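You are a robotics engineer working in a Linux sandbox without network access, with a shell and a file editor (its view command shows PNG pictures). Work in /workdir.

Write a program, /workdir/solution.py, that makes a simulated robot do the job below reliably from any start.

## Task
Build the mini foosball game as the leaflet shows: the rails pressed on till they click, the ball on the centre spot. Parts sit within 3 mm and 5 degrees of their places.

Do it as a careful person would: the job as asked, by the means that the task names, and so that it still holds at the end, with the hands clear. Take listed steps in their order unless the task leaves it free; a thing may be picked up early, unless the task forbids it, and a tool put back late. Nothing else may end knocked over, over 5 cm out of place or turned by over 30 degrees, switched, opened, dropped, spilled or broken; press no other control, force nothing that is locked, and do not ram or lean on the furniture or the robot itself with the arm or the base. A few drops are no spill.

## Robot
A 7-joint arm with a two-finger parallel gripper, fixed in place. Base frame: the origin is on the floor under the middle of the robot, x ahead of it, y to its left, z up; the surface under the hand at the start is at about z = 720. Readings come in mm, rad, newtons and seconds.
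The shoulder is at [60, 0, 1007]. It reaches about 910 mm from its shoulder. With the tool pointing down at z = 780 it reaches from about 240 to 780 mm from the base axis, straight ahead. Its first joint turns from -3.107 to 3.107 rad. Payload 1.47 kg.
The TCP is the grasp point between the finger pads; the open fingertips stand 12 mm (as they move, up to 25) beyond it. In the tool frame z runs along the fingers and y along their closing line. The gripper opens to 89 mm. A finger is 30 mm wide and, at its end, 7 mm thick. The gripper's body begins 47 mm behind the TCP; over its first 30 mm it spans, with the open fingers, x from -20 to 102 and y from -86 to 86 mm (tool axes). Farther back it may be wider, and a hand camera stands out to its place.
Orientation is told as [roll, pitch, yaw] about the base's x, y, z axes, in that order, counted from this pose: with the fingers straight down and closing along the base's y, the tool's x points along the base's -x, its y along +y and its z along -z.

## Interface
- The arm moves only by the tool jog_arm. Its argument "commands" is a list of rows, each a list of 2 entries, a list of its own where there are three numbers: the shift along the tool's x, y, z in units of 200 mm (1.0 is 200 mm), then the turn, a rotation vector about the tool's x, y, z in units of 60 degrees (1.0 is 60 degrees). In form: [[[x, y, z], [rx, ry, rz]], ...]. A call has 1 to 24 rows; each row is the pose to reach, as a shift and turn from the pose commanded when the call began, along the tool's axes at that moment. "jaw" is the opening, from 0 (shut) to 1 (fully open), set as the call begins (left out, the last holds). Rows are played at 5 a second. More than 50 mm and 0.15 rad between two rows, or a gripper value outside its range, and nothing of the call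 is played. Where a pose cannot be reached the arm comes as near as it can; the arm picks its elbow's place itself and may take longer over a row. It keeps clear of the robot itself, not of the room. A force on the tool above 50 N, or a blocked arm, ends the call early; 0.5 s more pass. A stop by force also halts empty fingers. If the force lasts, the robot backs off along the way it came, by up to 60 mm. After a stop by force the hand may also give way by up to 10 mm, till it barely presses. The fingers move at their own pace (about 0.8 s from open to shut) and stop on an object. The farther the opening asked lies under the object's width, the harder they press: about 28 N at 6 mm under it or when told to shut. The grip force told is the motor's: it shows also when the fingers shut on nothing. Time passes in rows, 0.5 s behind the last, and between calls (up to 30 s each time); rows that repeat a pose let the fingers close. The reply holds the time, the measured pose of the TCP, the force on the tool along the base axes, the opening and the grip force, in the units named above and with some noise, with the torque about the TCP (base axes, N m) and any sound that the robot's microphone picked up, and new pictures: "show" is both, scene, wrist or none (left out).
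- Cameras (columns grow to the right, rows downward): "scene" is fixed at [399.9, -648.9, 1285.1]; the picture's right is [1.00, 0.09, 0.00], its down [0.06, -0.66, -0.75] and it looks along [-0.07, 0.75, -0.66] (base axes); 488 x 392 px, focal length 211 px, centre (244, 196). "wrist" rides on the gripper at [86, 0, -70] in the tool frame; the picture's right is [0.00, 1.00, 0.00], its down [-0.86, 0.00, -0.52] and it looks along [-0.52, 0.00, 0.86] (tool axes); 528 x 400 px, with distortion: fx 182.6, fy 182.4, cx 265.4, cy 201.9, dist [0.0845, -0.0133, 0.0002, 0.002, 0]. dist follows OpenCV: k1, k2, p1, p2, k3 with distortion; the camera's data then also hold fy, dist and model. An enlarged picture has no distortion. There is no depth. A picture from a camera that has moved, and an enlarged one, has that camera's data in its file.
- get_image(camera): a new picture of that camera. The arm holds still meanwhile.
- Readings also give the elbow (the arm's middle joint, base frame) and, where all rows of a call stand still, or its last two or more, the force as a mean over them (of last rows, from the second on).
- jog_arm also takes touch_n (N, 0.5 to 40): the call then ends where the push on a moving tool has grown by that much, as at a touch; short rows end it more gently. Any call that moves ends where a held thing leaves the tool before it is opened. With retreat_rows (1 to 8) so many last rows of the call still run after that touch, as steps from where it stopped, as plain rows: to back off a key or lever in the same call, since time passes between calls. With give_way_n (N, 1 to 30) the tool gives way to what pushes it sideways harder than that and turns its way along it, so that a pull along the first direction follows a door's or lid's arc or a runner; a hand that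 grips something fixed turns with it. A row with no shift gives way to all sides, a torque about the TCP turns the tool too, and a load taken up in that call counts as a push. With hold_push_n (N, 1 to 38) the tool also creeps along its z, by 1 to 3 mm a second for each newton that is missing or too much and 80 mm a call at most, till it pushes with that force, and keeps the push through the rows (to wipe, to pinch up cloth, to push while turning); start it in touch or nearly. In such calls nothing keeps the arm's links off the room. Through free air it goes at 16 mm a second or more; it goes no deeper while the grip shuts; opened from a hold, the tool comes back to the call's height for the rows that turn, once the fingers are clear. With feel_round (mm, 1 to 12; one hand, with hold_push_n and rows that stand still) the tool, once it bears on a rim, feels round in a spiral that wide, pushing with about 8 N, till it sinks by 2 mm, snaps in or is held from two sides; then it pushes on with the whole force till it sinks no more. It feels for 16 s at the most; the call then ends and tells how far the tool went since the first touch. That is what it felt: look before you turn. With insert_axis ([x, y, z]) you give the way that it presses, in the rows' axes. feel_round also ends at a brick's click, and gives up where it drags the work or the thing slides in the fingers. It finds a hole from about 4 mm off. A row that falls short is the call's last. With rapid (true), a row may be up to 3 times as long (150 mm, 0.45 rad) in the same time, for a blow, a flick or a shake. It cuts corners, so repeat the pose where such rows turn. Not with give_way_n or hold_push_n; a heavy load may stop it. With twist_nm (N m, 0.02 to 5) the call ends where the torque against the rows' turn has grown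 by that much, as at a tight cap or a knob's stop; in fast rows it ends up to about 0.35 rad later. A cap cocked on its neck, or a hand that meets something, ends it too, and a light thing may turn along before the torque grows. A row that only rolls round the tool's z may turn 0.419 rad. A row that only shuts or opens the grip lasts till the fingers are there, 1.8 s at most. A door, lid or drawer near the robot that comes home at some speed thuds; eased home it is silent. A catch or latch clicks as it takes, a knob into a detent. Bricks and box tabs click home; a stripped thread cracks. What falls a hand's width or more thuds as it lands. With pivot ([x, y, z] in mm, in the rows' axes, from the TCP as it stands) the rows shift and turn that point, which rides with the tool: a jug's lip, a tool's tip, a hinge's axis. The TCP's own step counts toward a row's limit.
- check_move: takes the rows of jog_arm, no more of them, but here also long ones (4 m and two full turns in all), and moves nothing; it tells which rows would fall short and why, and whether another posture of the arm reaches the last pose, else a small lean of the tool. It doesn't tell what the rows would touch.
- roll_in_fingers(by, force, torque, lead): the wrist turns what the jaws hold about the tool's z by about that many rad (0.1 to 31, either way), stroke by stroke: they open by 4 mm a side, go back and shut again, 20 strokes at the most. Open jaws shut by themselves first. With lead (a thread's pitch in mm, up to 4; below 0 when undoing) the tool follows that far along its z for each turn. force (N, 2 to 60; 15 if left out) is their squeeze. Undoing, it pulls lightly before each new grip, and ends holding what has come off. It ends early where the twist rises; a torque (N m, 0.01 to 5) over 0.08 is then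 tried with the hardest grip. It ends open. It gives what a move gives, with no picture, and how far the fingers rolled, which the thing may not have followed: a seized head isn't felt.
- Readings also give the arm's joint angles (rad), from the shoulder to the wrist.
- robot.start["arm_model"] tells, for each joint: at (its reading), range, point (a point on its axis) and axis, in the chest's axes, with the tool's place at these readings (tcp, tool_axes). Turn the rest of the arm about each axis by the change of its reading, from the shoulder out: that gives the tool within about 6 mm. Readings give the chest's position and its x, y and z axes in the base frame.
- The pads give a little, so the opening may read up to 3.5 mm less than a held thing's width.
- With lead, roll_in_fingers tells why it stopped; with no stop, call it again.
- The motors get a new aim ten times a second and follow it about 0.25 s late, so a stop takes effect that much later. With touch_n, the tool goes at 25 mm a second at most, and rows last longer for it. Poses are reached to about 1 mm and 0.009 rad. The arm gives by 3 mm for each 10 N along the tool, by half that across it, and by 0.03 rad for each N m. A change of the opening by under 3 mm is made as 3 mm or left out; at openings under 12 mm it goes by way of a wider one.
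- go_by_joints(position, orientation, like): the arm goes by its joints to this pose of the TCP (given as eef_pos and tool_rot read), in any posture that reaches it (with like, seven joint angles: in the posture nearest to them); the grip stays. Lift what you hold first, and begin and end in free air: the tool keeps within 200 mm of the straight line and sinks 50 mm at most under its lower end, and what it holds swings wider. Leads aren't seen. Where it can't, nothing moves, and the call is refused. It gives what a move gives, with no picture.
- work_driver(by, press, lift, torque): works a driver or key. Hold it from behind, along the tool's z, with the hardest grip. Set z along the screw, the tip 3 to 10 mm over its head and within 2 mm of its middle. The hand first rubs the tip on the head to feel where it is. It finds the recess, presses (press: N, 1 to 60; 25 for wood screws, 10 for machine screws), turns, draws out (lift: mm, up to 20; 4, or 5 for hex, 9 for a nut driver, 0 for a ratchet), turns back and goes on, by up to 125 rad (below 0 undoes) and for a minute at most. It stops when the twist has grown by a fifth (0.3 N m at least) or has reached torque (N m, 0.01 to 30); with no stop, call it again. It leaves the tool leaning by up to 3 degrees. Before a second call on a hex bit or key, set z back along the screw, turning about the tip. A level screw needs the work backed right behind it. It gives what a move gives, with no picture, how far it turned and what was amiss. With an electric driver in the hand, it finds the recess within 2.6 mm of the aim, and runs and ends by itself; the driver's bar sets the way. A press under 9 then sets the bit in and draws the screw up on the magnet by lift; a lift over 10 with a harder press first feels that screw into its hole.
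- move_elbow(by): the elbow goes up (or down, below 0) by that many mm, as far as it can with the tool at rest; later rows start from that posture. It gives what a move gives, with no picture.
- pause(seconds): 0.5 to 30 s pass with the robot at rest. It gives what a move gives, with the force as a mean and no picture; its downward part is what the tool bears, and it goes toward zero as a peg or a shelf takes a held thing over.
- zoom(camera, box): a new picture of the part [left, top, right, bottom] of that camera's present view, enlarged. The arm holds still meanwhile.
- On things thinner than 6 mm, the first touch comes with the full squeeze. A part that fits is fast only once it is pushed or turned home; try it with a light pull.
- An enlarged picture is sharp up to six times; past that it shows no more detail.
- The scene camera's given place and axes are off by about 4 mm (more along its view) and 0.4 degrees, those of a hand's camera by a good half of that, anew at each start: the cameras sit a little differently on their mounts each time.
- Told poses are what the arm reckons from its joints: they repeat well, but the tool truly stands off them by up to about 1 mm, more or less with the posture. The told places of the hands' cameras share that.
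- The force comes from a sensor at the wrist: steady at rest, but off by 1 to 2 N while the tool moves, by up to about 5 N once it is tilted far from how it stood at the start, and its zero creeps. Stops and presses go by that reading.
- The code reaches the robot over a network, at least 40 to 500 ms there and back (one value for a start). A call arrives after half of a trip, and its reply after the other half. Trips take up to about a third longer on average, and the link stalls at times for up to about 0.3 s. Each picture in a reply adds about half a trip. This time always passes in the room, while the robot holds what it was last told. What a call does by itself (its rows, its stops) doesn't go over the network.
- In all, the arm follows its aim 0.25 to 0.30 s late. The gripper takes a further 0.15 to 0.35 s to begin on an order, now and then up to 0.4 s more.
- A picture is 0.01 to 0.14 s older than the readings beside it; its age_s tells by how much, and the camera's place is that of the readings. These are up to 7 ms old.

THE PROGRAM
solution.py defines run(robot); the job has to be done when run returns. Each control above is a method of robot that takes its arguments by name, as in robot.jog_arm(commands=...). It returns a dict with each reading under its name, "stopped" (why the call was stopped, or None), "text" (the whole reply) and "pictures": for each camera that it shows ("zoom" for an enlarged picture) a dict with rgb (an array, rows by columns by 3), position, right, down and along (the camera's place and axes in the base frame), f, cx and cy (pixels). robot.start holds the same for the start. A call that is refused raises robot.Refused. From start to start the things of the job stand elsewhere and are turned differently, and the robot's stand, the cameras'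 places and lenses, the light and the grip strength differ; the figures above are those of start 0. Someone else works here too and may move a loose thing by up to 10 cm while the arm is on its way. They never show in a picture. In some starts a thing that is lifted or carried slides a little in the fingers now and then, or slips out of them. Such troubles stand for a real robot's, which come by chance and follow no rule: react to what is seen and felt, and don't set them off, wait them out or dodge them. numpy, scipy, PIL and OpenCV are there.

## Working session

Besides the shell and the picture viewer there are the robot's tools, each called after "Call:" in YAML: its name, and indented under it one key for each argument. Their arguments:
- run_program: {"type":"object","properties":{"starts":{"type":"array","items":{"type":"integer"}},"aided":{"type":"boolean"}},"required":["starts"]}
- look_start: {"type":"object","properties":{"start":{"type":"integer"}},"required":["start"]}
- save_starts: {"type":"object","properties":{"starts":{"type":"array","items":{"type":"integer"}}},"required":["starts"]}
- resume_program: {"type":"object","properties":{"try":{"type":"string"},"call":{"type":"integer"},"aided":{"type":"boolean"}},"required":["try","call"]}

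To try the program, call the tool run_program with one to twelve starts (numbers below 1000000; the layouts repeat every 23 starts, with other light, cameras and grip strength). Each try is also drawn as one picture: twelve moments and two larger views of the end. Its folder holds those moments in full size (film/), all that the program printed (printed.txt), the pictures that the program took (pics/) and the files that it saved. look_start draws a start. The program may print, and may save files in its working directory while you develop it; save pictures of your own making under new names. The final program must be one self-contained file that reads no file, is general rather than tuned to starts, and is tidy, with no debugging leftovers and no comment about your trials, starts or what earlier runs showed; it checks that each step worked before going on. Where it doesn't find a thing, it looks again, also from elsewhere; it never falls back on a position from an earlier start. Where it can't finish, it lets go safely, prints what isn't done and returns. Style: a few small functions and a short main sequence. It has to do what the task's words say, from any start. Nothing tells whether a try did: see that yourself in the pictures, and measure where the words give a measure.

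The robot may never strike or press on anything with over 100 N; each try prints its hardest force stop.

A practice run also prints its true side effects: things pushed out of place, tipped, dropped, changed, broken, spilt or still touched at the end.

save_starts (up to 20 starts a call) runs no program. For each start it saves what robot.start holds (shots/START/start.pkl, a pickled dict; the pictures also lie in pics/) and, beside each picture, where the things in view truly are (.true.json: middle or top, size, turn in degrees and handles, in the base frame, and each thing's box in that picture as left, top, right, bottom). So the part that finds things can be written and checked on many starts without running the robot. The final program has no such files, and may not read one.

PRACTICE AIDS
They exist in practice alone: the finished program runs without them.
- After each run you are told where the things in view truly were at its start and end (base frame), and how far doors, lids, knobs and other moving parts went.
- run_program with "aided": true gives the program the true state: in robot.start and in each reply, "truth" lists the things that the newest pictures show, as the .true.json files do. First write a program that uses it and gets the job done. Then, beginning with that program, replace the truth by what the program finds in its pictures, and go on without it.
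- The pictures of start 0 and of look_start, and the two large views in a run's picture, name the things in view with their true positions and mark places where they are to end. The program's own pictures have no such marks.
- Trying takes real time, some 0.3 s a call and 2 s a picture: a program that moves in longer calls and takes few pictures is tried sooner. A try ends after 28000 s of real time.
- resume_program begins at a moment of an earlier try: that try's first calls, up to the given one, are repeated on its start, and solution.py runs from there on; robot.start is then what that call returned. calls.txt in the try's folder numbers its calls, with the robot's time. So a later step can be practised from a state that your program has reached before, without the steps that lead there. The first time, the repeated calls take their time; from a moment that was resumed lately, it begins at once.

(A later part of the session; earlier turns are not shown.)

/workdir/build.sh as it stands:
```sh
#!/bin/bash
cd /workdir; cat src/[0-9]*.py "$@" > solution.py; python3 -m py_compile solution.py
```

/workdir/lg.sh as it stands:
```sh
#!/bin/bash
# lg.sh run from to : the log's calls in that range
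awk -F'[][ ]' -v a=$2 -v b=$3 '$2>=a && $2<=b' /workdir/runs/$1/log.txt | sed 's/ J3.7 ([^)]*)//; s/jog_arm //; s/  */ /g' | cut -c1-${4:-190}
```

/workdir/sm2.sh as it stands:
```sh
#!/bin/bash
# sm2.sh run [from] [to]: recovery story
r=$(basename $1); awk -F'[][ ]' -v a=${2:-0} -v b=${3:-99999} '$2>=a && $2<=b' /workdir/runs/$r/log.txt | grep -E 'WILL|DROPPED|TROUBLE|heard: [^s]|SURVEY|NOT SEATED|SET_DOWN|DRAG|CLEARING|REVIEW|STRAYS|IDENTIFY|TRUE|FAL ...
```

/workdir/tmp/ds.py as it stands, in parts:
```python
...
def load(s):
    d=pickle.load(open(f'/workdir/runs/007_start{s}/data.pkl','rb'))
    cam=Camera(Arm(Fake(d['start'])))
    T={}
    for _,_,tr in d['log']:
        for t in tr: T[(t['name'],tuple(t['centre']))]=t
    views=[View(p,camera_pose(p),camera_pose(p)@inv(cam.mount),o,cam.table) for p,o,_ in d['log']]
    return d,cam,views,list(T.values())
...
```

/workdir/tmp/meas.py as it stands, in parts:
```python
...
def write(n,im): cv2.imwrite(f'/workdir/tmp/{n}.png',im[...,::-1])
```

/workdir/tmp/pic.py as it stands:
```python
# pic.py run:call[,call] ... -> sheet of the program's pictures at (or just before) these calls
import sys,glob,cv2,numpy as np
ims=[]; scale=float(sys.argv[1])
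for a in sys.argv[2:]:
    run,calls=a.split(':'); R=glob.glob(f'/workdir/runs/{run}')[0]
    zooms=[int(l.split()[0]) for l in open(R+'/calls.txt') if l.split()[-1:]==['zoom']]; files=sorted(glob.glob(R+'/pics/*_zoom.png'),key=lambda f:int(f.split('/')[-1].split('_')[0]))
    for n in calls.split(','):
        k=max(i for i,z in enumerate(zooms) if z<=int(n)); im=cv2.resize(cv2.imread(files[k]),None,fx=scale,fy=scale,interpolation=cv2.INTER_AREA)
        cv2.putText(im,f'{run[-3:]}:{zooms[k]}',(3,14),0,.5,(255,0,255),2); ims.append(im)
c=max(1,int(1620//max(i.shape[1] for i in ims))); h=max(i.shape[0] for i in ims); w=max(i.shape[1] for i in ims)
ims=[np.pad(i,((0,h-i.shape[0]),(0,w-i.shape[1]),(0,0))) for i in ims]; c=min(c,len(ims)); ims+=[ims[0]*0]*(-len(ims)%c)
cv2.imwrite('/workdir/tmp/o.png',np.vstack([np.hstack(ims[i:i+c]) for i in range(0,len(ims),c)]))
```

View /workdir/tmp/o.png

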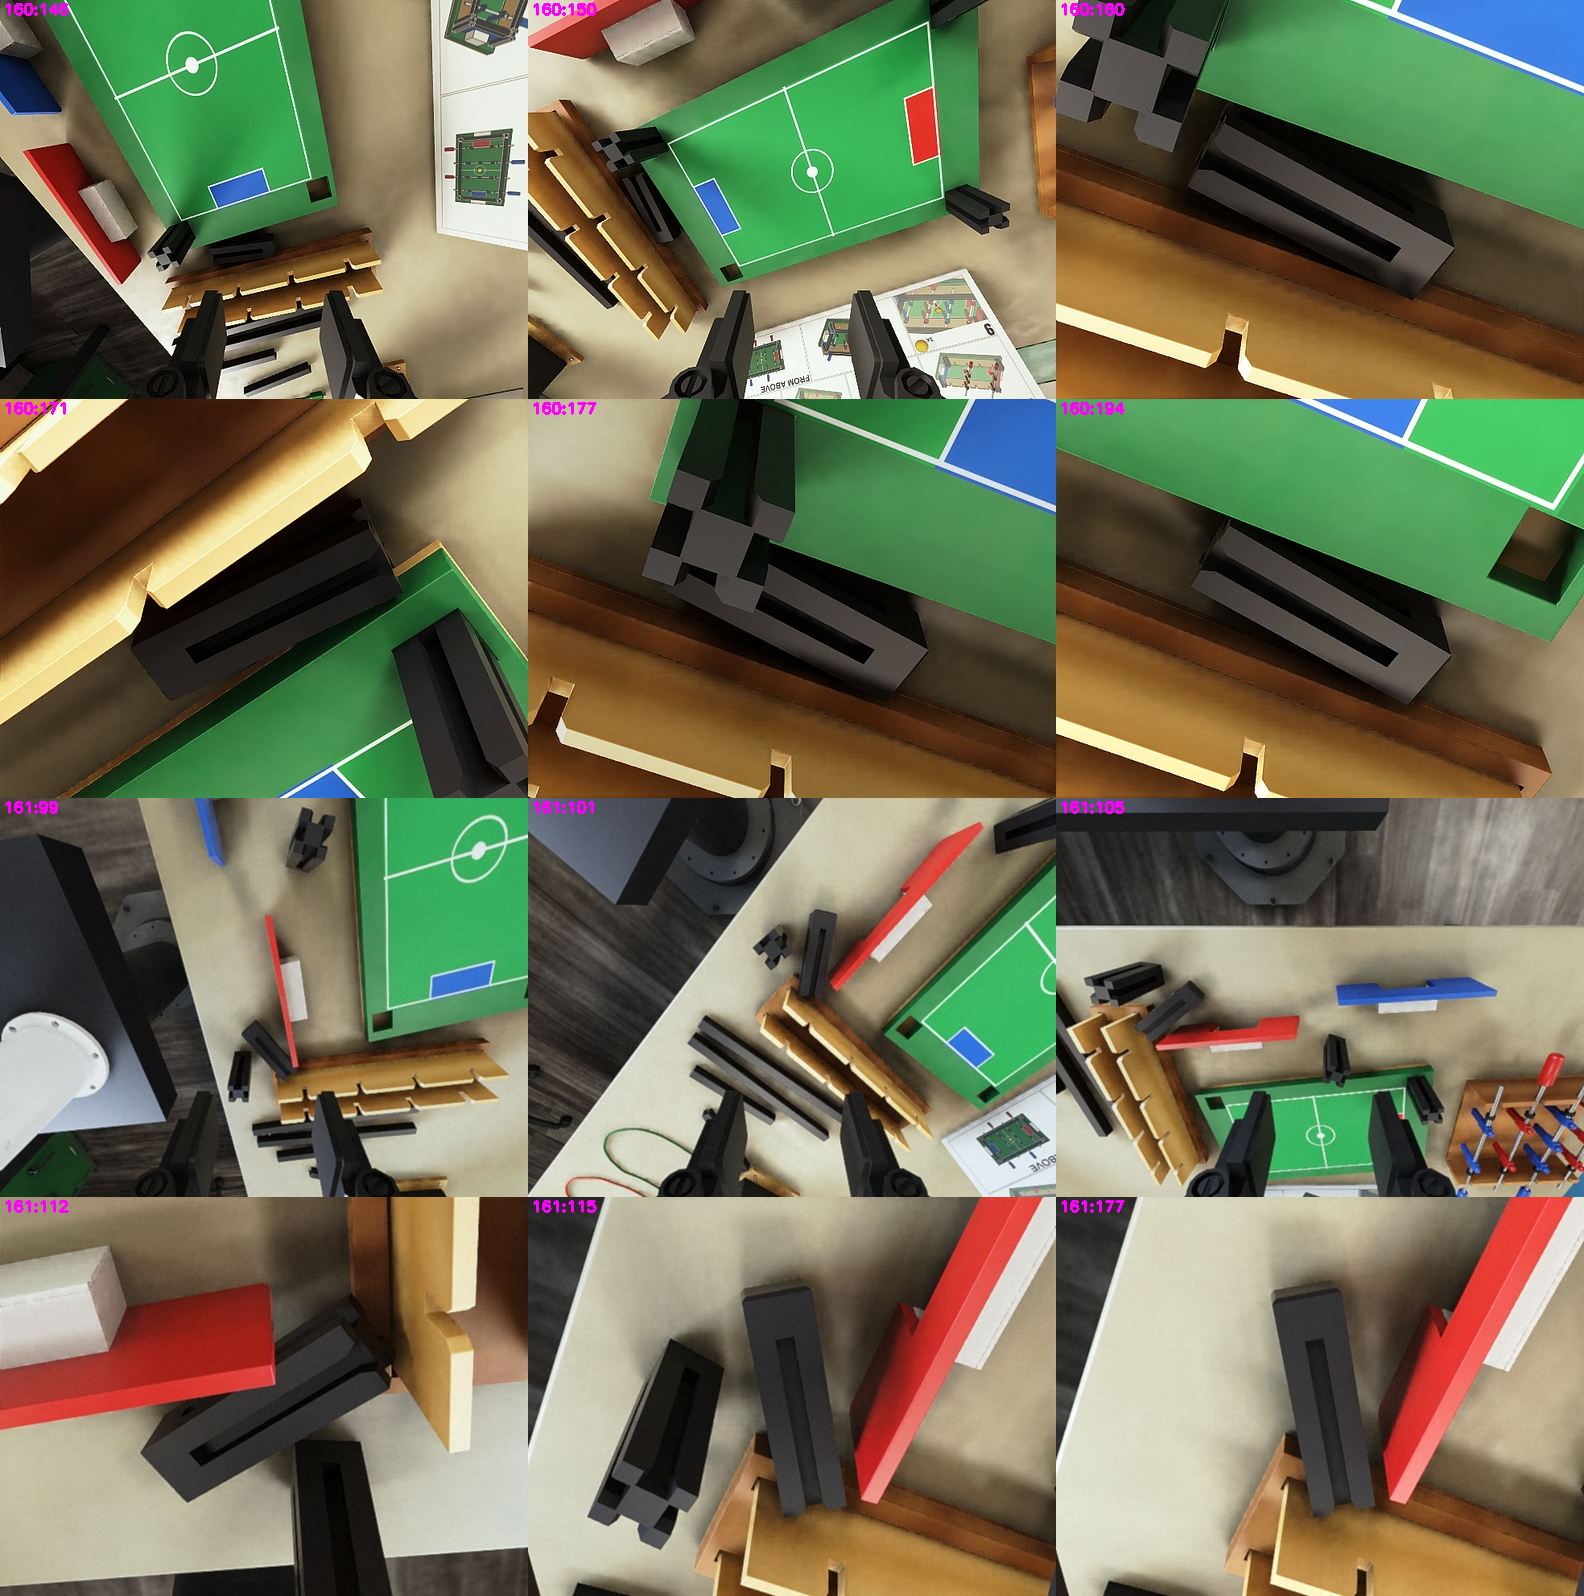

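```bash
cd /workdir && W=140 ./sm2.sh 033_start179 | grep -v 'STRAYS \[\]' | grep -v 'FALLEN\|TRUE' | head -90
```

```text
[48 101] SURVEY missing []
[58 158] WILL DROP [2, 10, 15, 16]
[113 292] (430.1 -147.2 919.1) heard: thud
[113 292] DROPPED
[128 322] REVIEW red goal wall (340 -88 720) (336 -87 724) (0 1.0 0)
[138 375] IDENTIFY corner post 3 (381.7 -132.5 732.5)(1.00 0 0)
[148 413] SET_DOWN corner post done
[158 441] IDENTIFY corner post 1 (508.9 45.0 756.2)(1.00 0 0)
[169 478] SET_DOWN corner post done
[179 508] IDENTIFY corner post 1 (510.1 3.9 744.5)(0 0 1.00)
[299 730] IDENTIFY red goal wall 1 (336.4 -86.6 723.6)(0 1.00 -0.01)
[313 774] SET_DOWN red goal wall done
[324 798] IDENTIFY red goal wall 1 (503.2 180.3 815.1)(0 1.00 0)
[442 1009] WILL TILT
[443 1011] DROPPED
[468 1101] IDENTIFY blue 3-player rod 3 (471.5 52.9 810.2)(0.02 1.00 0)
[479 1158] SET_DOWN blue 3-player rod done
[509 1206] STRAYS ['blue 3-player rod']
[518 1234] IDENTIFY blue 3-player rod 1 (509.6 39.0 787.4)(0 -0.04 1.00)
[605 1399] STRAYS ['blue 3-player rod']
[614 1426] IDENTIFY blue 3-player rod 1 (509.4 38.4 787.5)(0 0.07 1.00)
[665 1536] DROPPED
[691 1615] IDENTIFY short rail 3 (399.6 -502.7 720.3)(0 -0.01 1.00)
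[736 1699] WILL KNOCK 16 -105
[746 1723] STRAYS ['red 2-player rod', 'blue 3-player rod']
[755 1750] IDENTIFY red 2-player rod 1 (514.2 108.4 787.2)(0 -0.06 1.00)
[777 1808] IDENTIFY blue 3-player rod 1 (509.5 38.6 786.9)(0 -0.03 1.00)
[786 1844] DROPPED
[811 1909] IDENTIFY ball 3 (451.6 -75.5 754.8)(0 0 1.00)
[821 1946] TROUBLE in grasp the hand met something
[851 2021] IDENTIFY ball 3 (451.8 -75.6 754.4)(0 0 1.00)
[856 2034] STRAYS ['blue 2-player rod']
[866 2062] IDENTIFY blue 2-player rod 1 (522.6 -101.5 787.5)(0 0.06 1.00)
[883 2113] TROUBLE in grasp the hand met something
[909 2182] IDENTIFY ball 3 (452.0 -75.6 754.7)(0 0 1.00)
[914 2195] STRAYS ['blue 2-player rod']
[924 2223] IDENTIFY blue 2-player rod 1 (522.0 -101.7 786.9)(0 -0.01 1.00)
[941 2274] TROUBLE in grasp the hand met something
[967 2344] IDENTIFY ball 3 (451.7 -75.7 754.5)(0 0 1.00)
[972 2357] STRAYS ['blue 2-player rod']
[982 2385] IDENTIFY blue 2-player rod 1 (521.8 -101.9 787.2)(0 -0.01 1.00)
[999 2436] TROUBLE in grasp the hand met something
[1025 2505] IDENTIFY ball 3 (451.7 -75.7 754.2)(0 0 1.00)
[1030 2518] STRAYS ['blue 2-player rod']
[1040 2546] IDENTIFY blue 2-player rod 1 (521.9 -101.3 787.5)(0 -0.01 1.00)
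[1057 2598] TROUBLE in grasp the hand met something
[1083 2668] IDENTIFY ball 3 (451.8 -75.6 754.6)(0 0 1.00)
[1088 2680] STRAYS ['red 3-player rod', 'blue 2-player rod']
[1097 2708] IDENTIFY red 3-player rod 1 (510.2 -32.3 787.7)(0 0.02 1.00)
[1107 2748] IDENTIFY blue 2-player rod 1 (521.4 -101.7 787.2)(0 0.02 1.00)
[1124 2799] TROUBLE in grasp the hand met something
[1150 2869] IDENTIFY ball 3 (451.9 -75.6 754.6)(0 0 1.00)
[1155 2882] STRAYS ['red 3-player rod', 'blue 2-player rod']
[1164 2909] IDENTIFY red 3-player rod 1 (509.8 -32.5 787.5)(0 -0.07 1.00)
[1186 2969] IDENTIFY blue 2-player rod 1 (519.9 -102.2 787.6)(0 -0.16 0.99)
[1199 3002] INSPECT blue 2-player rod (-1.91 -1.11 0.27)(-7.58 0.39 0) 0.87 NOT SEATED
[1208 3026] IDENTIFY blue 2-player rod 1 (514.0 -102.4 787.4)(0 -0.15 0.99)
[1221 3058] INSPECT blue 2-player rod (-1.94 -0.91 0.22)(-5.12 0.21 0.12) 0.88 NOT SEATED
[1230 3082] IDENTIFY blue 2-player rod 1 (513.8 -102.3 787.4)(0 -0.11 0.99)
[1247 3134] TROUBLE in grasp the hand met something
[1273 3203] IDENTIFY ball 3 (452.0 -75.7 754.3)(0 0 1.00)
[1278 3216] STRAYS ['blue 2-player rod']
[1288 3245] IDENTIFY blue 2-player rod 1 (522.0 -101.5 787.4)(0 0.03 1.00)
[1305 3296] TROUBLE in grasp the hand met something
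[1331 3365] IDENTIFY ball 3 (451.9 -75.5 754.8)(0 0 1.00)
[1336 3378] STRAYS ['blue 2-player rod']
[1346 3406] IDENTIFY blue 2-player rod 1 (521.9 -101.9 787.0)(0 -0.01 1.00)
[1363 3457] TROUBLE in grasp the hand met something
[1389 3528] IDENTIFY ball 3 (451.7 -75.7 754.5)(0 0 1.00)
[1394 3540] STRAYS ['blue 2-player rod']
[1404 3568] IDENTIFY blue 2-player rod 1 (520.8 -101.7 787.2)(0 -0.05 1.00)
[1421 3619] TROUBLE in grasp the hand met something
[1447 3688] IDENTIFY ball 3 (451.8 -75.6 754.7)(0 0 1.00)
[1452 3701] STRAYS ['red 3-player rod', 'blue 2-player rod']
[1461 3728] IDENTIFY red 3-player rod 1 (510.4 -32.2 787.4)(0 0 1.00)
[1471 3768] IDENTIFY blue 2-player rod 1 (522.0 -101.9 787.3)(0 0 1.00)
[1488 3820] TROUBLE in grasp the hand met something
[1514 3889] IDENTIFY ball 3 (451.7 -75.6 754.6)(0 0 1.00)
[1519 3902] STRAYS ['red 3-player rod', 'blue 2-player rod']
[1528 3929] IDENTIFY red 3-player rod 1 (509.7 -32.1 787.3)(0 0 1.00)
[1550 3989] IDENTIFY blue 2-player rod 1 (521.8 -101.4 787.1)(0 0.02 1.00)
[1563 4022] INSPECT blue 2-player rod (-2.56 -0.43 0.64)(0.39 0.19 0.14) 0.88 NOT SEATED
[1572 4047] IDENTIFY blue 2-player rod 1 (513.1 -102.0 787.3)(0 0 1.00)
[1577 4081] TROUBLE in grasp the hand met something
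[1603 4151] IDENTIFY ball 3 (451.8 -75.5 754.8)(0 0 1.00)
[1608 4164] STRAYS ['blue 2-player rod']
[1618 4192] IDENTIFY blue 2-player rod 1 (521.5 -101.4 787.4)(0 0 1.00)
[1635 4243] TROUBLE in grasp the hand met something
[1661 4313] IDENTIFY ball 3 (451.9 -75.6 754.3)(0 0 1.00)
[1666 4326] STRAYS ['blue 2-player rod']
```

```bash
cd /workdir && ./lg.sh 033_start179 811 823 230 | grep -v ' fit \| measure ' | tail -22; ./lg.sh 033_start179 0 2000 200 | grep -B3 'TROUBLE in grasp the hand met' | grep TOUCH | cut -c1-150 | head -16; ./lg.sh 033_start179 811 2000 200 | grep 'PLAN ball' | head -16; ./lg.sh 033_start179 509 540 200 | grep -v ' \. ' | head -30; python3 tmp/pic.py 1 033_start179:796,804,811,818,820,856
```

```text
[811 1909] IDENTIFY ball 3 (451.6 -75.5 754.8)(0.00 0.00 1.00)
[811 1909] TRUE (453 -75 754)y-150t127
[812 1915] . 24 (486.6 0.1 901.1) (0.1 -0.3 -173.6) F (0.2 -1.0 2.7) T (0.16 0.02 0.04) w 88.9 
[813 1917] . 3 (494.4 3.7 903.5) (0.1 0.2 -179.4) F (0.2 -0.7 2.9) T (0.11 0.03 0.03) w 88.9 
[815 1922] . 22 (509.7 -16.6 892.8) (-0.4 0.2 -93.8) F (0.1 -1.0 2.8) T (0.15 0.00 0.03) w 88.9 
[816 1922] STRAYS []
[816 1922] PLAN ball 208 (451.6 -75.5 754.8) up (0.00 0.00 1.00) grip (0.2 0.0 22.9) 26 lean 21 21 spin -2.43 -1.54 to (-0 0 34) (0 0 1)
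[816 1922] PLAN ball none
[817 1933] . 24 {'jaw': np.float64(0.29)} (446.3 -33.9 887.1) (5.5 -6.2 173.3) F (0.2 -1.1 2.7) T (0.19 -0.03 0.02) w 25.9 
[818 1938] . 24 {'jaw': np.float64(0.29)} (455.7 -59.9 879.8) (7.8 16.4 55.7) F (0.2 -1.2 2.3) T (0.22 -0.08 -0.02) w 25.9 
[819 1941] . 9 {'jaw': np.float64(0.29)} (465.3 -67.4 878.8) (-0.2 20.9 29.8) F (0.2 -1.0 2.3) T (0.22 -0.09 -0.02) w 25.9 
[820 1944] . 3 {'touch_n': 5} (464.8 -66.8 820.3) (0.2 20.4 30.0) F (0.2 -1.1 2.4) T (0.23 -0.10 -0.02) w 25.9 
[821 1946] . 11 {'touch_n': 5} (458.2 -73.0 791.7) (-0.4 20.7 29.7) F (1.0 -1.2 2.3) T (0.25 -0.08 -0.03) w 25.5 stopped in row 10: TOUCH
[821 1946] TROUBLE in grasp the hand met something
[822 1948] . 3 {'jaw': 0.36} (457.7 -72.0 791.8) (-0.3 20.6 30.0) F (2.4 0.9 1.3) T (0.29 -0.08 -0.02) w 31.1 
[823 1950] . 6 (467.2 -66.5 824.7) (-0.3 20.7 29.8) F (0.0 -1.0 2.6) T (0.22 -0.13 -0.02) w 31.8 
[821 1946] . 11 {'touch_n': 5} (458.2 -73.0 791.7) (-0.4 20.7 29.7) F (1.0 -1.2 2.3) T (0.25 -0.08 -0.03) w 25.5 stopped in row 10: TOUCH
[883 2113] . 10 {'touch_n': 5} (457.7 -72.9 790.9) (-0.3 20.3 30.2) F (1.9 -1.9 2.1) T (0.25 -0.12 -0.03) w 25.9 stopped in row 10: TOUCH
[941 2274] . 10 {'touch_n': 5} (458.2 -73.3 791.3) (0.0 20.3 30.3) F (0.5 -0.9 2.5) T (0.24 -0.13 -0.03) w 25.9 stopped in row 10: TOUCH
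[999 2436] . 10 {'touch_n': 5} (458.0 -73.7 789.6) (0.1 20.6 30.0) F (1.3 -0.3 0.7) T (0.14 -0.07 -0.01) w 25.9 stopped in row 10: TOUCH
[1057 2598] . 11 {'touch_n': 5} (457.3 -72.7 790.4) (-0.2 20.1 29.6) F (1.2 -1.5 2.2) T (0.15 -0.20 0.02) w 25.9 stopped in row 10: TOUCH
[1124 2799] . 10 {'touch_n': 5} (457.4 -72.6 789.8) (-0.2 20.4 29.9) F (0.7 -1.7 2.7) T (0.20 -0.25 0.01) w 25.9 stopped in row 10: TOUCH
[1247 3134] . 10 {'touch_n': 5} (457.6 -73.5 789.6) (-0.3 20.1 30.1) F (0.1 -1.3 2.5) T (0.24 -0.29 0.02) w 25.9 stopped in row 10: TOUCH
[1305 3296] . 10 {'touch_n': 5} (457.5 -73.4 789.4) (-0.5 20.1 29.7) F (0.7 -0.7 1.5) T (0.26 -0.16 -0.03) w 25.9 stopped in row 10: TOUCH
[1363 3457] . 10 {'touch_n': 5} (457.4 -72.8 791.4) (-0.3 20.4 29.6) F (1.3 -2.2 2.1) T (0.27 -0.26 -0.01) w 25.9 stopped in row 10: TOUCH
[1421 3619] . 10 {'touch_n': 5} (458.3 -73.0 790.9) (-0.1 20.3 29.7) F (0.4 -1.4 2.0) T (0.22 -0.15 -0.02) w 25.9 stopped in row 10: TOUCH
[1488 3820] . 10 {'touch_n': 5} (457.5 -73.3 790.8) (-0.4 20.3 29.4) F (1.5 -0.3 1.3) T (0.27 -0.11 -0.05) w 25.9 stopped in row 10: TOUCH
[1577 4081] . 10 {'touch_n': 5} (457.6 -73.4 791.9) (-0.2 19.9 30.0) F (0.7 0.3 1.1) T (0.22 -0.20 -0.01) w 25.9 stopped in row 9: TOUCH
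[1635 4243] . 11 {'touch_n': 5} (457.7 -73.3 790.4) (-0.2 20.1 29.9) F (0.9 -1.0 2.0) T (0.11 -0.16 0.03) w 25.9 stopped in row 10: TOUCH
[1693 4406] . 11 {'touch_n': 5} (457.8 -73.2 791.3) (-0.1 20.5 30.0) F (0.5 0.9 1.4) T (0.12 -0.23 0.01) w 25.5 stopped in row 10: TOUCH
[1751 4569] . 11 {'touch_n': 5} (457.6 -73.3 790.7) (0.1 19.8 30.3) F (0.7 1.5 1.9) T (0.02 -0.25 0.07) w 25.9 stopped in row 10: TOUCH
[816 1922] PLAN ball 208 (451.6 -75.5 754.8) up (0.00 0.00 1.00) grip (0.2 0.0 22.9) 26 lean 21 21 spin -2.43 -1.54 to (-0 0 34) (0 0 1)
[816 1922] PLAN ball none
[879 2094] PLAN ball 199 (451.8 -75.6 754.4) up (0.00 0.00 1.00) grip (0.2 0.0 22.9) 26 lean 21 21 spin -2.43 -1.54 to (0 0 34) (0 0 1)
[879 2094] PLAN ball none
[937 2256] PLAN ball 365 (452.0 -75.6 754.7) up (0.00 0.00 1.00) grip (0.2 0.0 22.9) 26 lean 21 21 spin -2.43 -1.54 to (-0 0 34) (0 0 1)
[937 2256] PLAN ball none
[995 2417] PLAN ball 279 (451.7 -75.7 754.5) up (0.00 0.00 1.00) grip (0.2 0.0 22.9) 26 lean 21 21 spin -2.43 -1.54 to (-0 0 34) (0 0 1)
[995 2417] PLAN ball none
[1053 2579] PLAN ball 343 (451.7 -75.7 754.2) up (0.00 0.00 1.00) grip (0.2 0.0 22.9) 26 lean 21 21 spin -2.43 -1.54 to (-0 0 34) (0 0 1)
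[1053 2579] PLAN ball none
[1120 2781] PLAN ball 335 (451.8 -75.6 754.6) up (0.00 0.00 1.00) grip (0.2 0.0 22.9) 26 lean 21 21 spin -2.43 -1.54 to (-0 0 34) (0 0 1)
[1120 2781] PLAN ball none
[1243 3115] PLAN ball 337 (451.9 -75.6 754.6) up (0.00 0.00 1.00) grip (0.2 0.0 22.9) 26 lean 21 21 spin -2.43 -1.54 to (-0 0 34) (0 0 1)
[1243 3115] PLAN ball none
[1301 3277] PLAN ball 382 (452.0 -75.7 754.3) up (0.00 0.00 1.00) grip (0.2 0.0 22.9) 26 lean 21 21 spin -2.43 -1.54 to (0 0 34) (0 0 1)
[1301 3277] PLAN ball none
[509 1206] fit red 2-player rod 2 (0.23 -0.09 0.96)(0.25 0.16 -0.16) 0.69
[509 1206] fit blue 2-player rod 2 (0.32 -0.09 0.44)(0.34 -0.00 0.08) 0.71
[509 1206] STRAYS ['blue 3-player rod']
[518 1234] fit blue 3-player rod 3 (0.74 0.63 0.61)(-2.09 0.16 -0.10) 0.67
[518 1234] measure blue 3-player rod 0.44 (509.6 39.0 787.4) (-0.00 -0.04 1.00)
[518 1234] measure blue 3-player rod 0.44 (509.6 39.0 787.4) (-0.00 -0.04 1.00)
[518 1234] IDENTIFY blue 3-player rod 1 (509.6 39.0 787.4)(-0.00 -0.04 1.00)
[518 1234] TRUE (532 40 776)y93t3
[518 1234] PLAN long rail 0 (456.6 -379.2 720.0) up (0.00 0.00 1.00) grip (48.0 0.0 27.5) 26 lean 0 0 spin 0.7 1.48 to (-0 -87 76) (0 0 1)
[521 1255] fit long rail 1 (0.60 -0.04 0.00)(0.00 0.00 -0.35) 0.75
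[521 1255] measure long rail 0.46 (457.2 -379.3 720.0) (0.00 0.00 1.00)
[523 1260] fit long rail 1 (0.06 -0.05 0.00)(0.00 0.00 0.23) 0.74
[523 1260] measure long rail 0.42 (457.2 -379.3 720.0) (0.00 0.00 1.00)
[525 1264] GRASP long rail done
[530 1273] fit long rail 3 (-0.56 0.23 0.47)(0.00 -0.09 0.07) 0.8
[532 1275] fit board 1 (0.19 0.61 -0.61)(0.00 0.00 -0.10) 0.91
[535 1275] fit long rail 3 (-0.51 -0.05 0.58)(0.00 -0.17 0.02) 0.79
```

View /workdir/tmp/o.png

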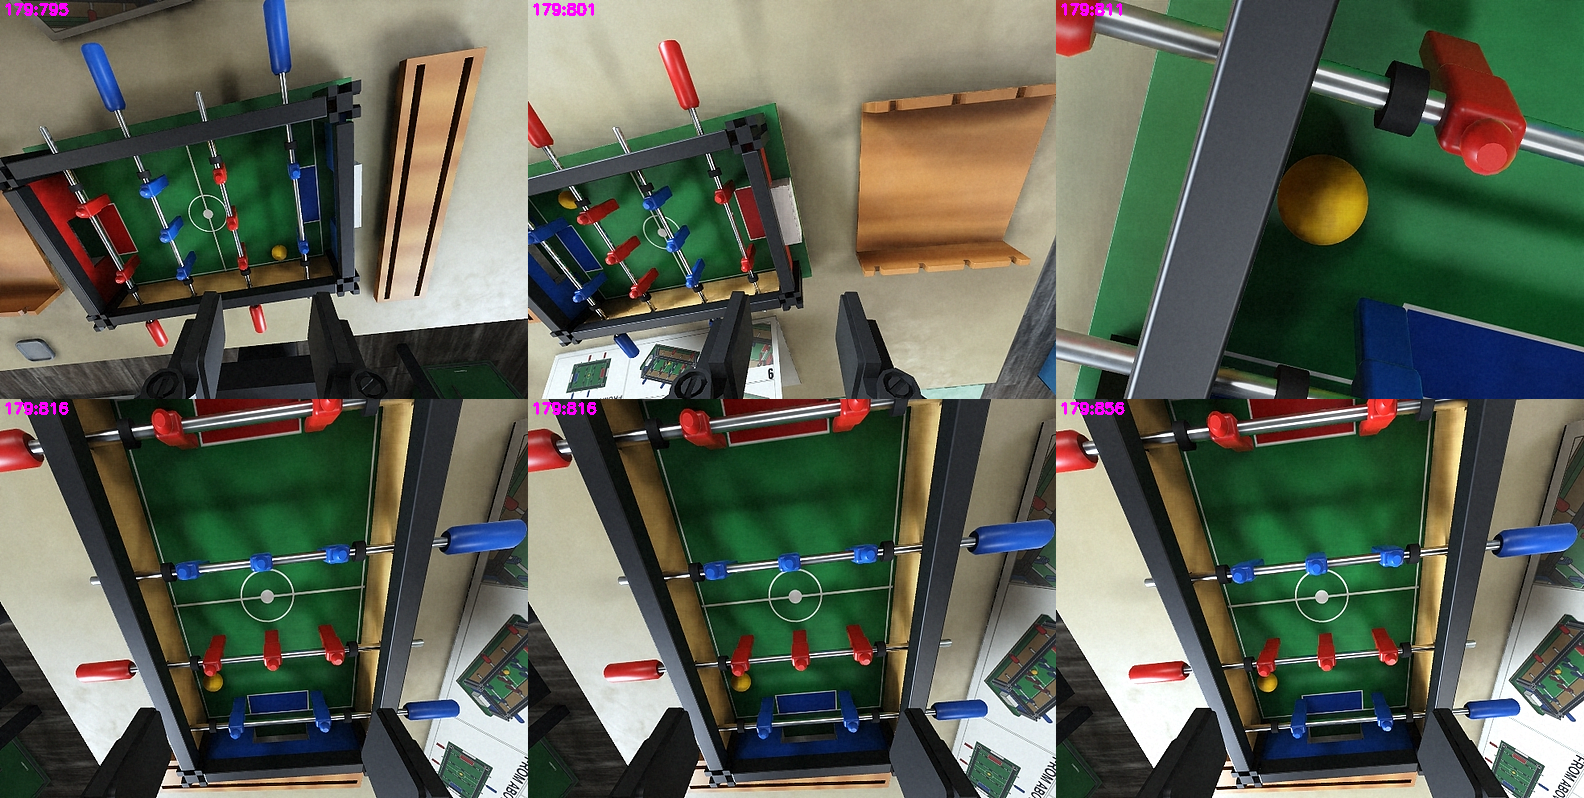

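```bash
cd /workdir && cat tmp/near.py | head -30; nproc; cat > tmp/t48.py <<'E'
import glob,pickle,collections
seen=set(); out=collections.defaultdict(list)
for f in sorted(glob.glob('/workdir/runs/0[23]*/near*.pkl')):
    try: d=pickle.load(open(f,'rb'))
    except Exception as e: continue
    if not d['found']: continue
    key=(f.split('/')[-2],d['shape'],tuple((d['found'][0][:3,3]/15).round()))
    if key in seen: continue
    seen.add(key); out[d['shape']].append(f)
for k,v in out.items(): print(k,len(v))
open('/workdir/tmp/posts.txt','w').write('\n'.join(out['corner post']))
open('/workdir/tmp/others.txt','w').write('\n'.join(f for k,v in out.items() if k!='corner post' for f in v))
E
python3 tmp/t48.py
```

```text
from ds import *
import time
SH={s.name:s for s in (BOARD,*SEARCH_ORDER)}
def loadnear(f):
    d=pickle.load(open(f,'rb')); vs=[]
    for rgb,focal,centre,pose,hand,opening,k in d['views']:
        v=View.__new__(View); v.rgb=rgb.astype(np.float32); v.focal,v.centre,v.pose,v.hand,v.opening=focal,centre,pose,hand,opening; vs.append(v)
    B=d['things'][0][1]; bench=B@turned(PI*(B[:3,1]@(B[:3,3]-(60,0,1007))<0),(0,0,-24))
    d['bench']=bench; key=re.search(r'\d+_start\d+',f)[0]; TC=json.load(open('/workdir/tmp/tc.json'))
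    for v in vs: v.table=np.float32(d.get('table',TC.get(key)))
    return d,SH[d['shape']],vs,[(SH[n],p) for n,p in d['things']]
def txt(R): return ' '.join(f'{r:.2f}{p[:3,3].round().astype(int).tolist()}{p[2,:3].round(1).tolist()}' for r,p in R)
def crop(v,items,at,half=110,scale=2):
    im=draw(v,items,scale); u,w=(v.pixels(at)*scale).astype(int); h=half*scale
    return np.pad(im,((h,h),(h,h),(0,0)))[np.clip(w,0,im.shape[0]):,np.clip(u,0,im.shape[1]):][:2*h,:2*h]
if __name__=='__main__':
    ims=[]
    for f in sys.argv[1:]:
        d,sh,vs,oth=loadnear(f); t0=time.time()
        x=put(inv(d['bench']),d['spot'])[0]; A=Search(sh,vs[:5],d['bench'],(x-320,-380),(x+320,240),oth)
        R0,R1=A.rated(3),A.rated(6,True)
        print(f[-30:],sh.name,round(time.time()-t0),'\n  N',txt(R0[:2]),'\n  F',txt(R1[:3]))
        p=max(R0+R1,key=lambda e:e[0])[1]; c=put(p,sh.corners).mean(0)
        ims+=[crop(v,[(sh,p)],c,100,2) for v in sorted(vs[:5],key=lambda v:norm(v.pixels(c)-np.array(v.rgb.shape[1::-1])/2))[:3]]
    sheet(ims,'o',3)
2
ball 13
corner post 52
red 3-player rod 14
long rail 52
blue goal wall 15
side wall 50
red goal wall 15
blue 2-player rod 12
short rail 24
blue 3-player rod 11
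red 2-player rod 10
```

```bash
cd /workdir && head -8 tmp/ds.py && ./build.sh && cd tmp && (timeout 570 python3 t40.py $(grep -v 'run.*/02[0-5]_' posts.txt | head -26) > before1.txt 2>&1 & timeout 570 python3 t40.py $(grep -v 'run.*/02[0-5]_' posts.txt | tail -n +27) > before2.txt 2>&1; wait); cat before1.txt before2.txt | sed 's/corner post //' | cut -c1-200
```

```text
import sys,pickle,glob,json,re
sys.path.insert(0,'/workdir/tmp')
import numpy as np
src=''.join(open(f).read() for f in sorted(glob.glob('/workdir/src/[0-9]*.py')))
exec(compile(src,'solution','exec'))
STARTS=[1,2,4,6,7,10,12,17,20,21]
NAMES={'game board':BOARD,'corner post':POST,'side wall':SIDE_WALL,'red goal wall':RED_WALL,'blue goal wall':BLUE_WALL,'red two-player rod':RED_TWO,'red three-player rod':RED_THREE,'blue two-player rod':BLUE_TWO,'blue three-player rod':BLUE_THREE,'small ball':BALL,'long rail':LONG_RAIL,'short rail':SHORT_RAIL}
def tpose(t):
26_start120/near0165 at [ 167 -186   12] y-128 up [1. 0. 0.] 188 eff 88 L10,10 g[17  0 59] o30 to [42  0] DRAG [-35  35] -> 109 eff 8 L0,0 g[15  0 56] o36 to [42  0] t 11
26_start120/near0224 at [ 0  0 36] y-90 up [-0.  1.  0.] 6 eff 4 L31,59 g[19  0 64] o36 to [0 0] t 2
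26_start121/near0108 at [-142   91   66] y-81 up [-0. -0.  1.] 0 eff 0 L0,0 g[ 0  0 77] o36 to [-147   87] t 0
26_start123/near0110 at [-144  -31   36] y59 up [1. 0. 0.] 102 eff 2 L11,10 g[17  0 53] o36 to [42  0] t 4
26_start123/near0151 at [ 1  1 36] y90 up [ 0. -1. -0.] 6 eff 4 L31,59 g[19  0 64] o36 to [0 0] t 2
26_start123/near0257 at [49 38 66] y15 up [-0.  0.  1.] 0 eff 0 L0,0 g[ 0  0 77] o36 to [147  87] t 0
26_start124/near0115 at [-111   76   36] y-121 up [ 0. -1.  0.] 42 eff 36 L20,69 g[19  0 61] o36 to [0 0] t 5
26_start124/near0148 at [-91  76  36] y107 up [1. 0. 0.] 82 eff 3 L10,80 g[17  0 59] o36 to [0 0] t 4
26_start124/near0228 at [  -3 -187   12] y93 up [1. 0. 0.] 9 eff 8 L41,49 g[19  0 66] o36 to [0 0] t 2
26_start125/near0085 at [  20 -192   12] y-165 up [ 1. -0.  0.] none OTHER 0 eff 0 L0,0 g[ 0  0 77] o36 to [-147  -87] t 3
26_start125/near0130 at [ -15 -155   13] y-160 up [ 1. -0.  0.] 48 eff 41 L19,69 g[19  0 61] o36 to [0 0] DRAG [-24  -6] -> 16 eff 10 L19,69 g[19  0 61] o36 to [0 0] t 11
26_start126/near0161 at [ -78 -179   12] y-72 up [1. 0. 0.] none DRAG [-35 -35] -> 42 eff 35 L21,69 g[19  0 61] o30 to [0 0] t 11
26_start126/near0204 at [   8 -159   12] y92 up [ 1. -0.  0.] 91 eff 10 L10,80 g[17  0 59] o36 to [0 0] t 4
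27_start129/near0114 at [-91  -1  36] y-1 up [-0.  1.  0.] 82 eff 1 L10,80 g[17  0 59] o36 to [0 0] t 4
27_start131/near0161 at [   4 -198   12] y125 up [ 1. -0. -0.] 11 eff 4 L21,69 g[19  0 61] o36 to [0 0] t 3
27_start132/near0113 at [ 158 -238   43] y53 up [ 0. -0.  1.] 0 eff 0 L0,0 g[ 0  0 77] o36 to [-147   87] t 0
28_start135/near0137 at [-276 -282   12] y-66 up [ 1.  0. -0.] 6 eff 4 L31,59 g[19  0 64] o36 to [0 0] t 2
28_start136/near0086 at [ -54 -192   12] y-90 up [ 1.  0. -0.] none DRAG [85  0] -> 150 eff 50 L0,0 g[15  0 56] o36 to [42  0] t 9
28_start136/near0208 at [-146 -218   43] y-100 up [-0. -0.  1.] 0 eff 0 L10,10 g[-3  0 79] o36 to [-147   87] t 0
28_start137/near0109 at [-248  -91   12] y-51 up [ 1. -0.  0.] 131 eff 30 L31,31 g[19  0 64] o36 to [-42   0] t 5
28_start137/near0249 at [ 257 -221   43] y-167 up [-0.  0.  1.] 0 eff 0 L0,0 g[ 0  0 77] o36 to [147  87] t 0
28_start139/near0147 at [ -38 -204   42] y-155 up [0. 0. 1.] 0 eff 0 L0,0 g[ 0  0 77] o36 to [147 -87] t 0
28_start140/near0143 at [ -91 -183   12] y-56 up [ 1. -0. -0.] none DRAG [ 41 -29] -> 126 eff 26 L21,21 g[19  0 51] o30 to [-42   0] t 10
29_start143/near0144 at [ -89 -261   42] y-113 up [ 0. -0.  1.] 0 eff 0 L0,0 g[ 0  0 77] o36 to [147 -87] t 0
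29_start144/near0089 at [-147  -88   50] y0 up [-0. -0.  1.] 0 eff 0 L0,0 g[ 0  0 77] o36 to [-147  -87] t 0
29_start145/near0136 at [ 216 -251   42] y-26 up [-0.  0.  1.] 0 eff 0 L0,0 g[ 0  0 77] o36 to [147 -87] t 0
29_start146/near0094 at [  54 -188   12] y113 up [ 1.  0. -0.] 621 eff 618 L31,59 g[19  0 64] o30 to [0 0] DRAG [-31  40] -> 14 eff 7 L21,69 g[19  0 61] o36 to [0 0] t 10
29_start148/near0133 at [-188 -200   12] y-140 up [ 1.  0. -0.] 8 eff 2 L21,69 g[19  0 61] o36 to [0 0] t 3
29_start149/near0136 at [147 -87  50] y-90 up [-0.  0.  1.] 0 eff 0 L0,0 g[ 0  0 77] o36 to [147 -87] t 0
30_start202/near0115 at [-195 -108   12] y4 up [ 1.  0. -0.] none DRAG [-85   0] -> 101 eff 1 L0,0 g[15  0 56] o36 to [42  0] t 10
30_start203/near0161 at [ 30 -27  66] y116 up [ 0. -0.  1.] 0 eff 0 L0,0 g[ 0  0 77] o36 to [147  87] t 0
30_start209/near0116 at [ 304 -124   12] y-104 up [ 1. -0.  0.] 373 eff 366 L20,69 g[19  0 61] o30 to [0 0] DRAG [-22 -82] -> 6 eff 4 L31,59 g[19  0 64] o36 to [0 0] t 10
30_start209/near0167 at [-70 -54  36] y-75 up [-0.  1.  0.] 101 eff 1 L0,0 g[15  0 56] o36 to [42  0] t 4
30_start210/near0083 at [ 113 -174   42] y99 up [-0.5  0.   0.9] 115 eff 115 L31,0 g[ 0  0 77] o36 to [-147  -87] DRAG [-15 -20] -> 0 eff 0 L31,0 g[ 0  0 77] o36 to [-147  -87] t 6
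30_start210/near0123 at [ 116 -192   12] y-152 up [1. 0. 0.] 11 eff 4 L21,69 g[19  0 61] o36 to [0 0] t 3
30_start210/near0202 at [-197 -140   12] y111 up [ 1.  0. -0.] 129 eff 29 L0,0 g[15  0 56] o30 to [-42   0] t 5
31_start219/near0164 at [ -73 -218   43] y-117 up [-0.  0.  1.] 2 eff 1 L21,21 g[ 5  0 81] o36 to [147  87] t 0
33_start160/near0160 at [198 -25  12] y92 up [ 1. -0.  0.] none DRAG [ 0 50] -> none t 12
33_start160/near0239 at [209  44  12] y-2 up [0. 1. 0.] none DRAG [ 1 25] -> none t 12
33_start160/near0391 at [215  29  16] y178 up [ 0.9 -0.5 -0. ] none DRAG [ -2 -50] -> 432 eff 332 L41,31 g[19  0 48] o30 to [42  0] t 12
33_start161/near0115 at [ 152 -232   21] y172 up [1.  0.1 0.2] none OTHER 0 eff 0 L0,0 g[ 0  0 77] o36 to [-147   87] t 3
33_start163/near0136 at [-196 -149   13] y157 up [ 1.  0. -0.] 123 eff 22 L0,0 g[15  0 56] o30 to [-42   0] OTHER 0 eff 0 L0,0 g[ 0  0 77] o36 to [147 -87] t 4
33_start165/near0089 at [  97 -201   43] y-104 up [-0.  0.  1.] 0 eff 0 L0,0 g[ 0  0 77] o36 to [-147  -87] t 0
33_start179/near0138 at [ 166 -157   13] y41 up [ 1.  0. -0.] 138 eff 38 L10,10 g[17  0 59] o36 to [-42   0] t 5
```

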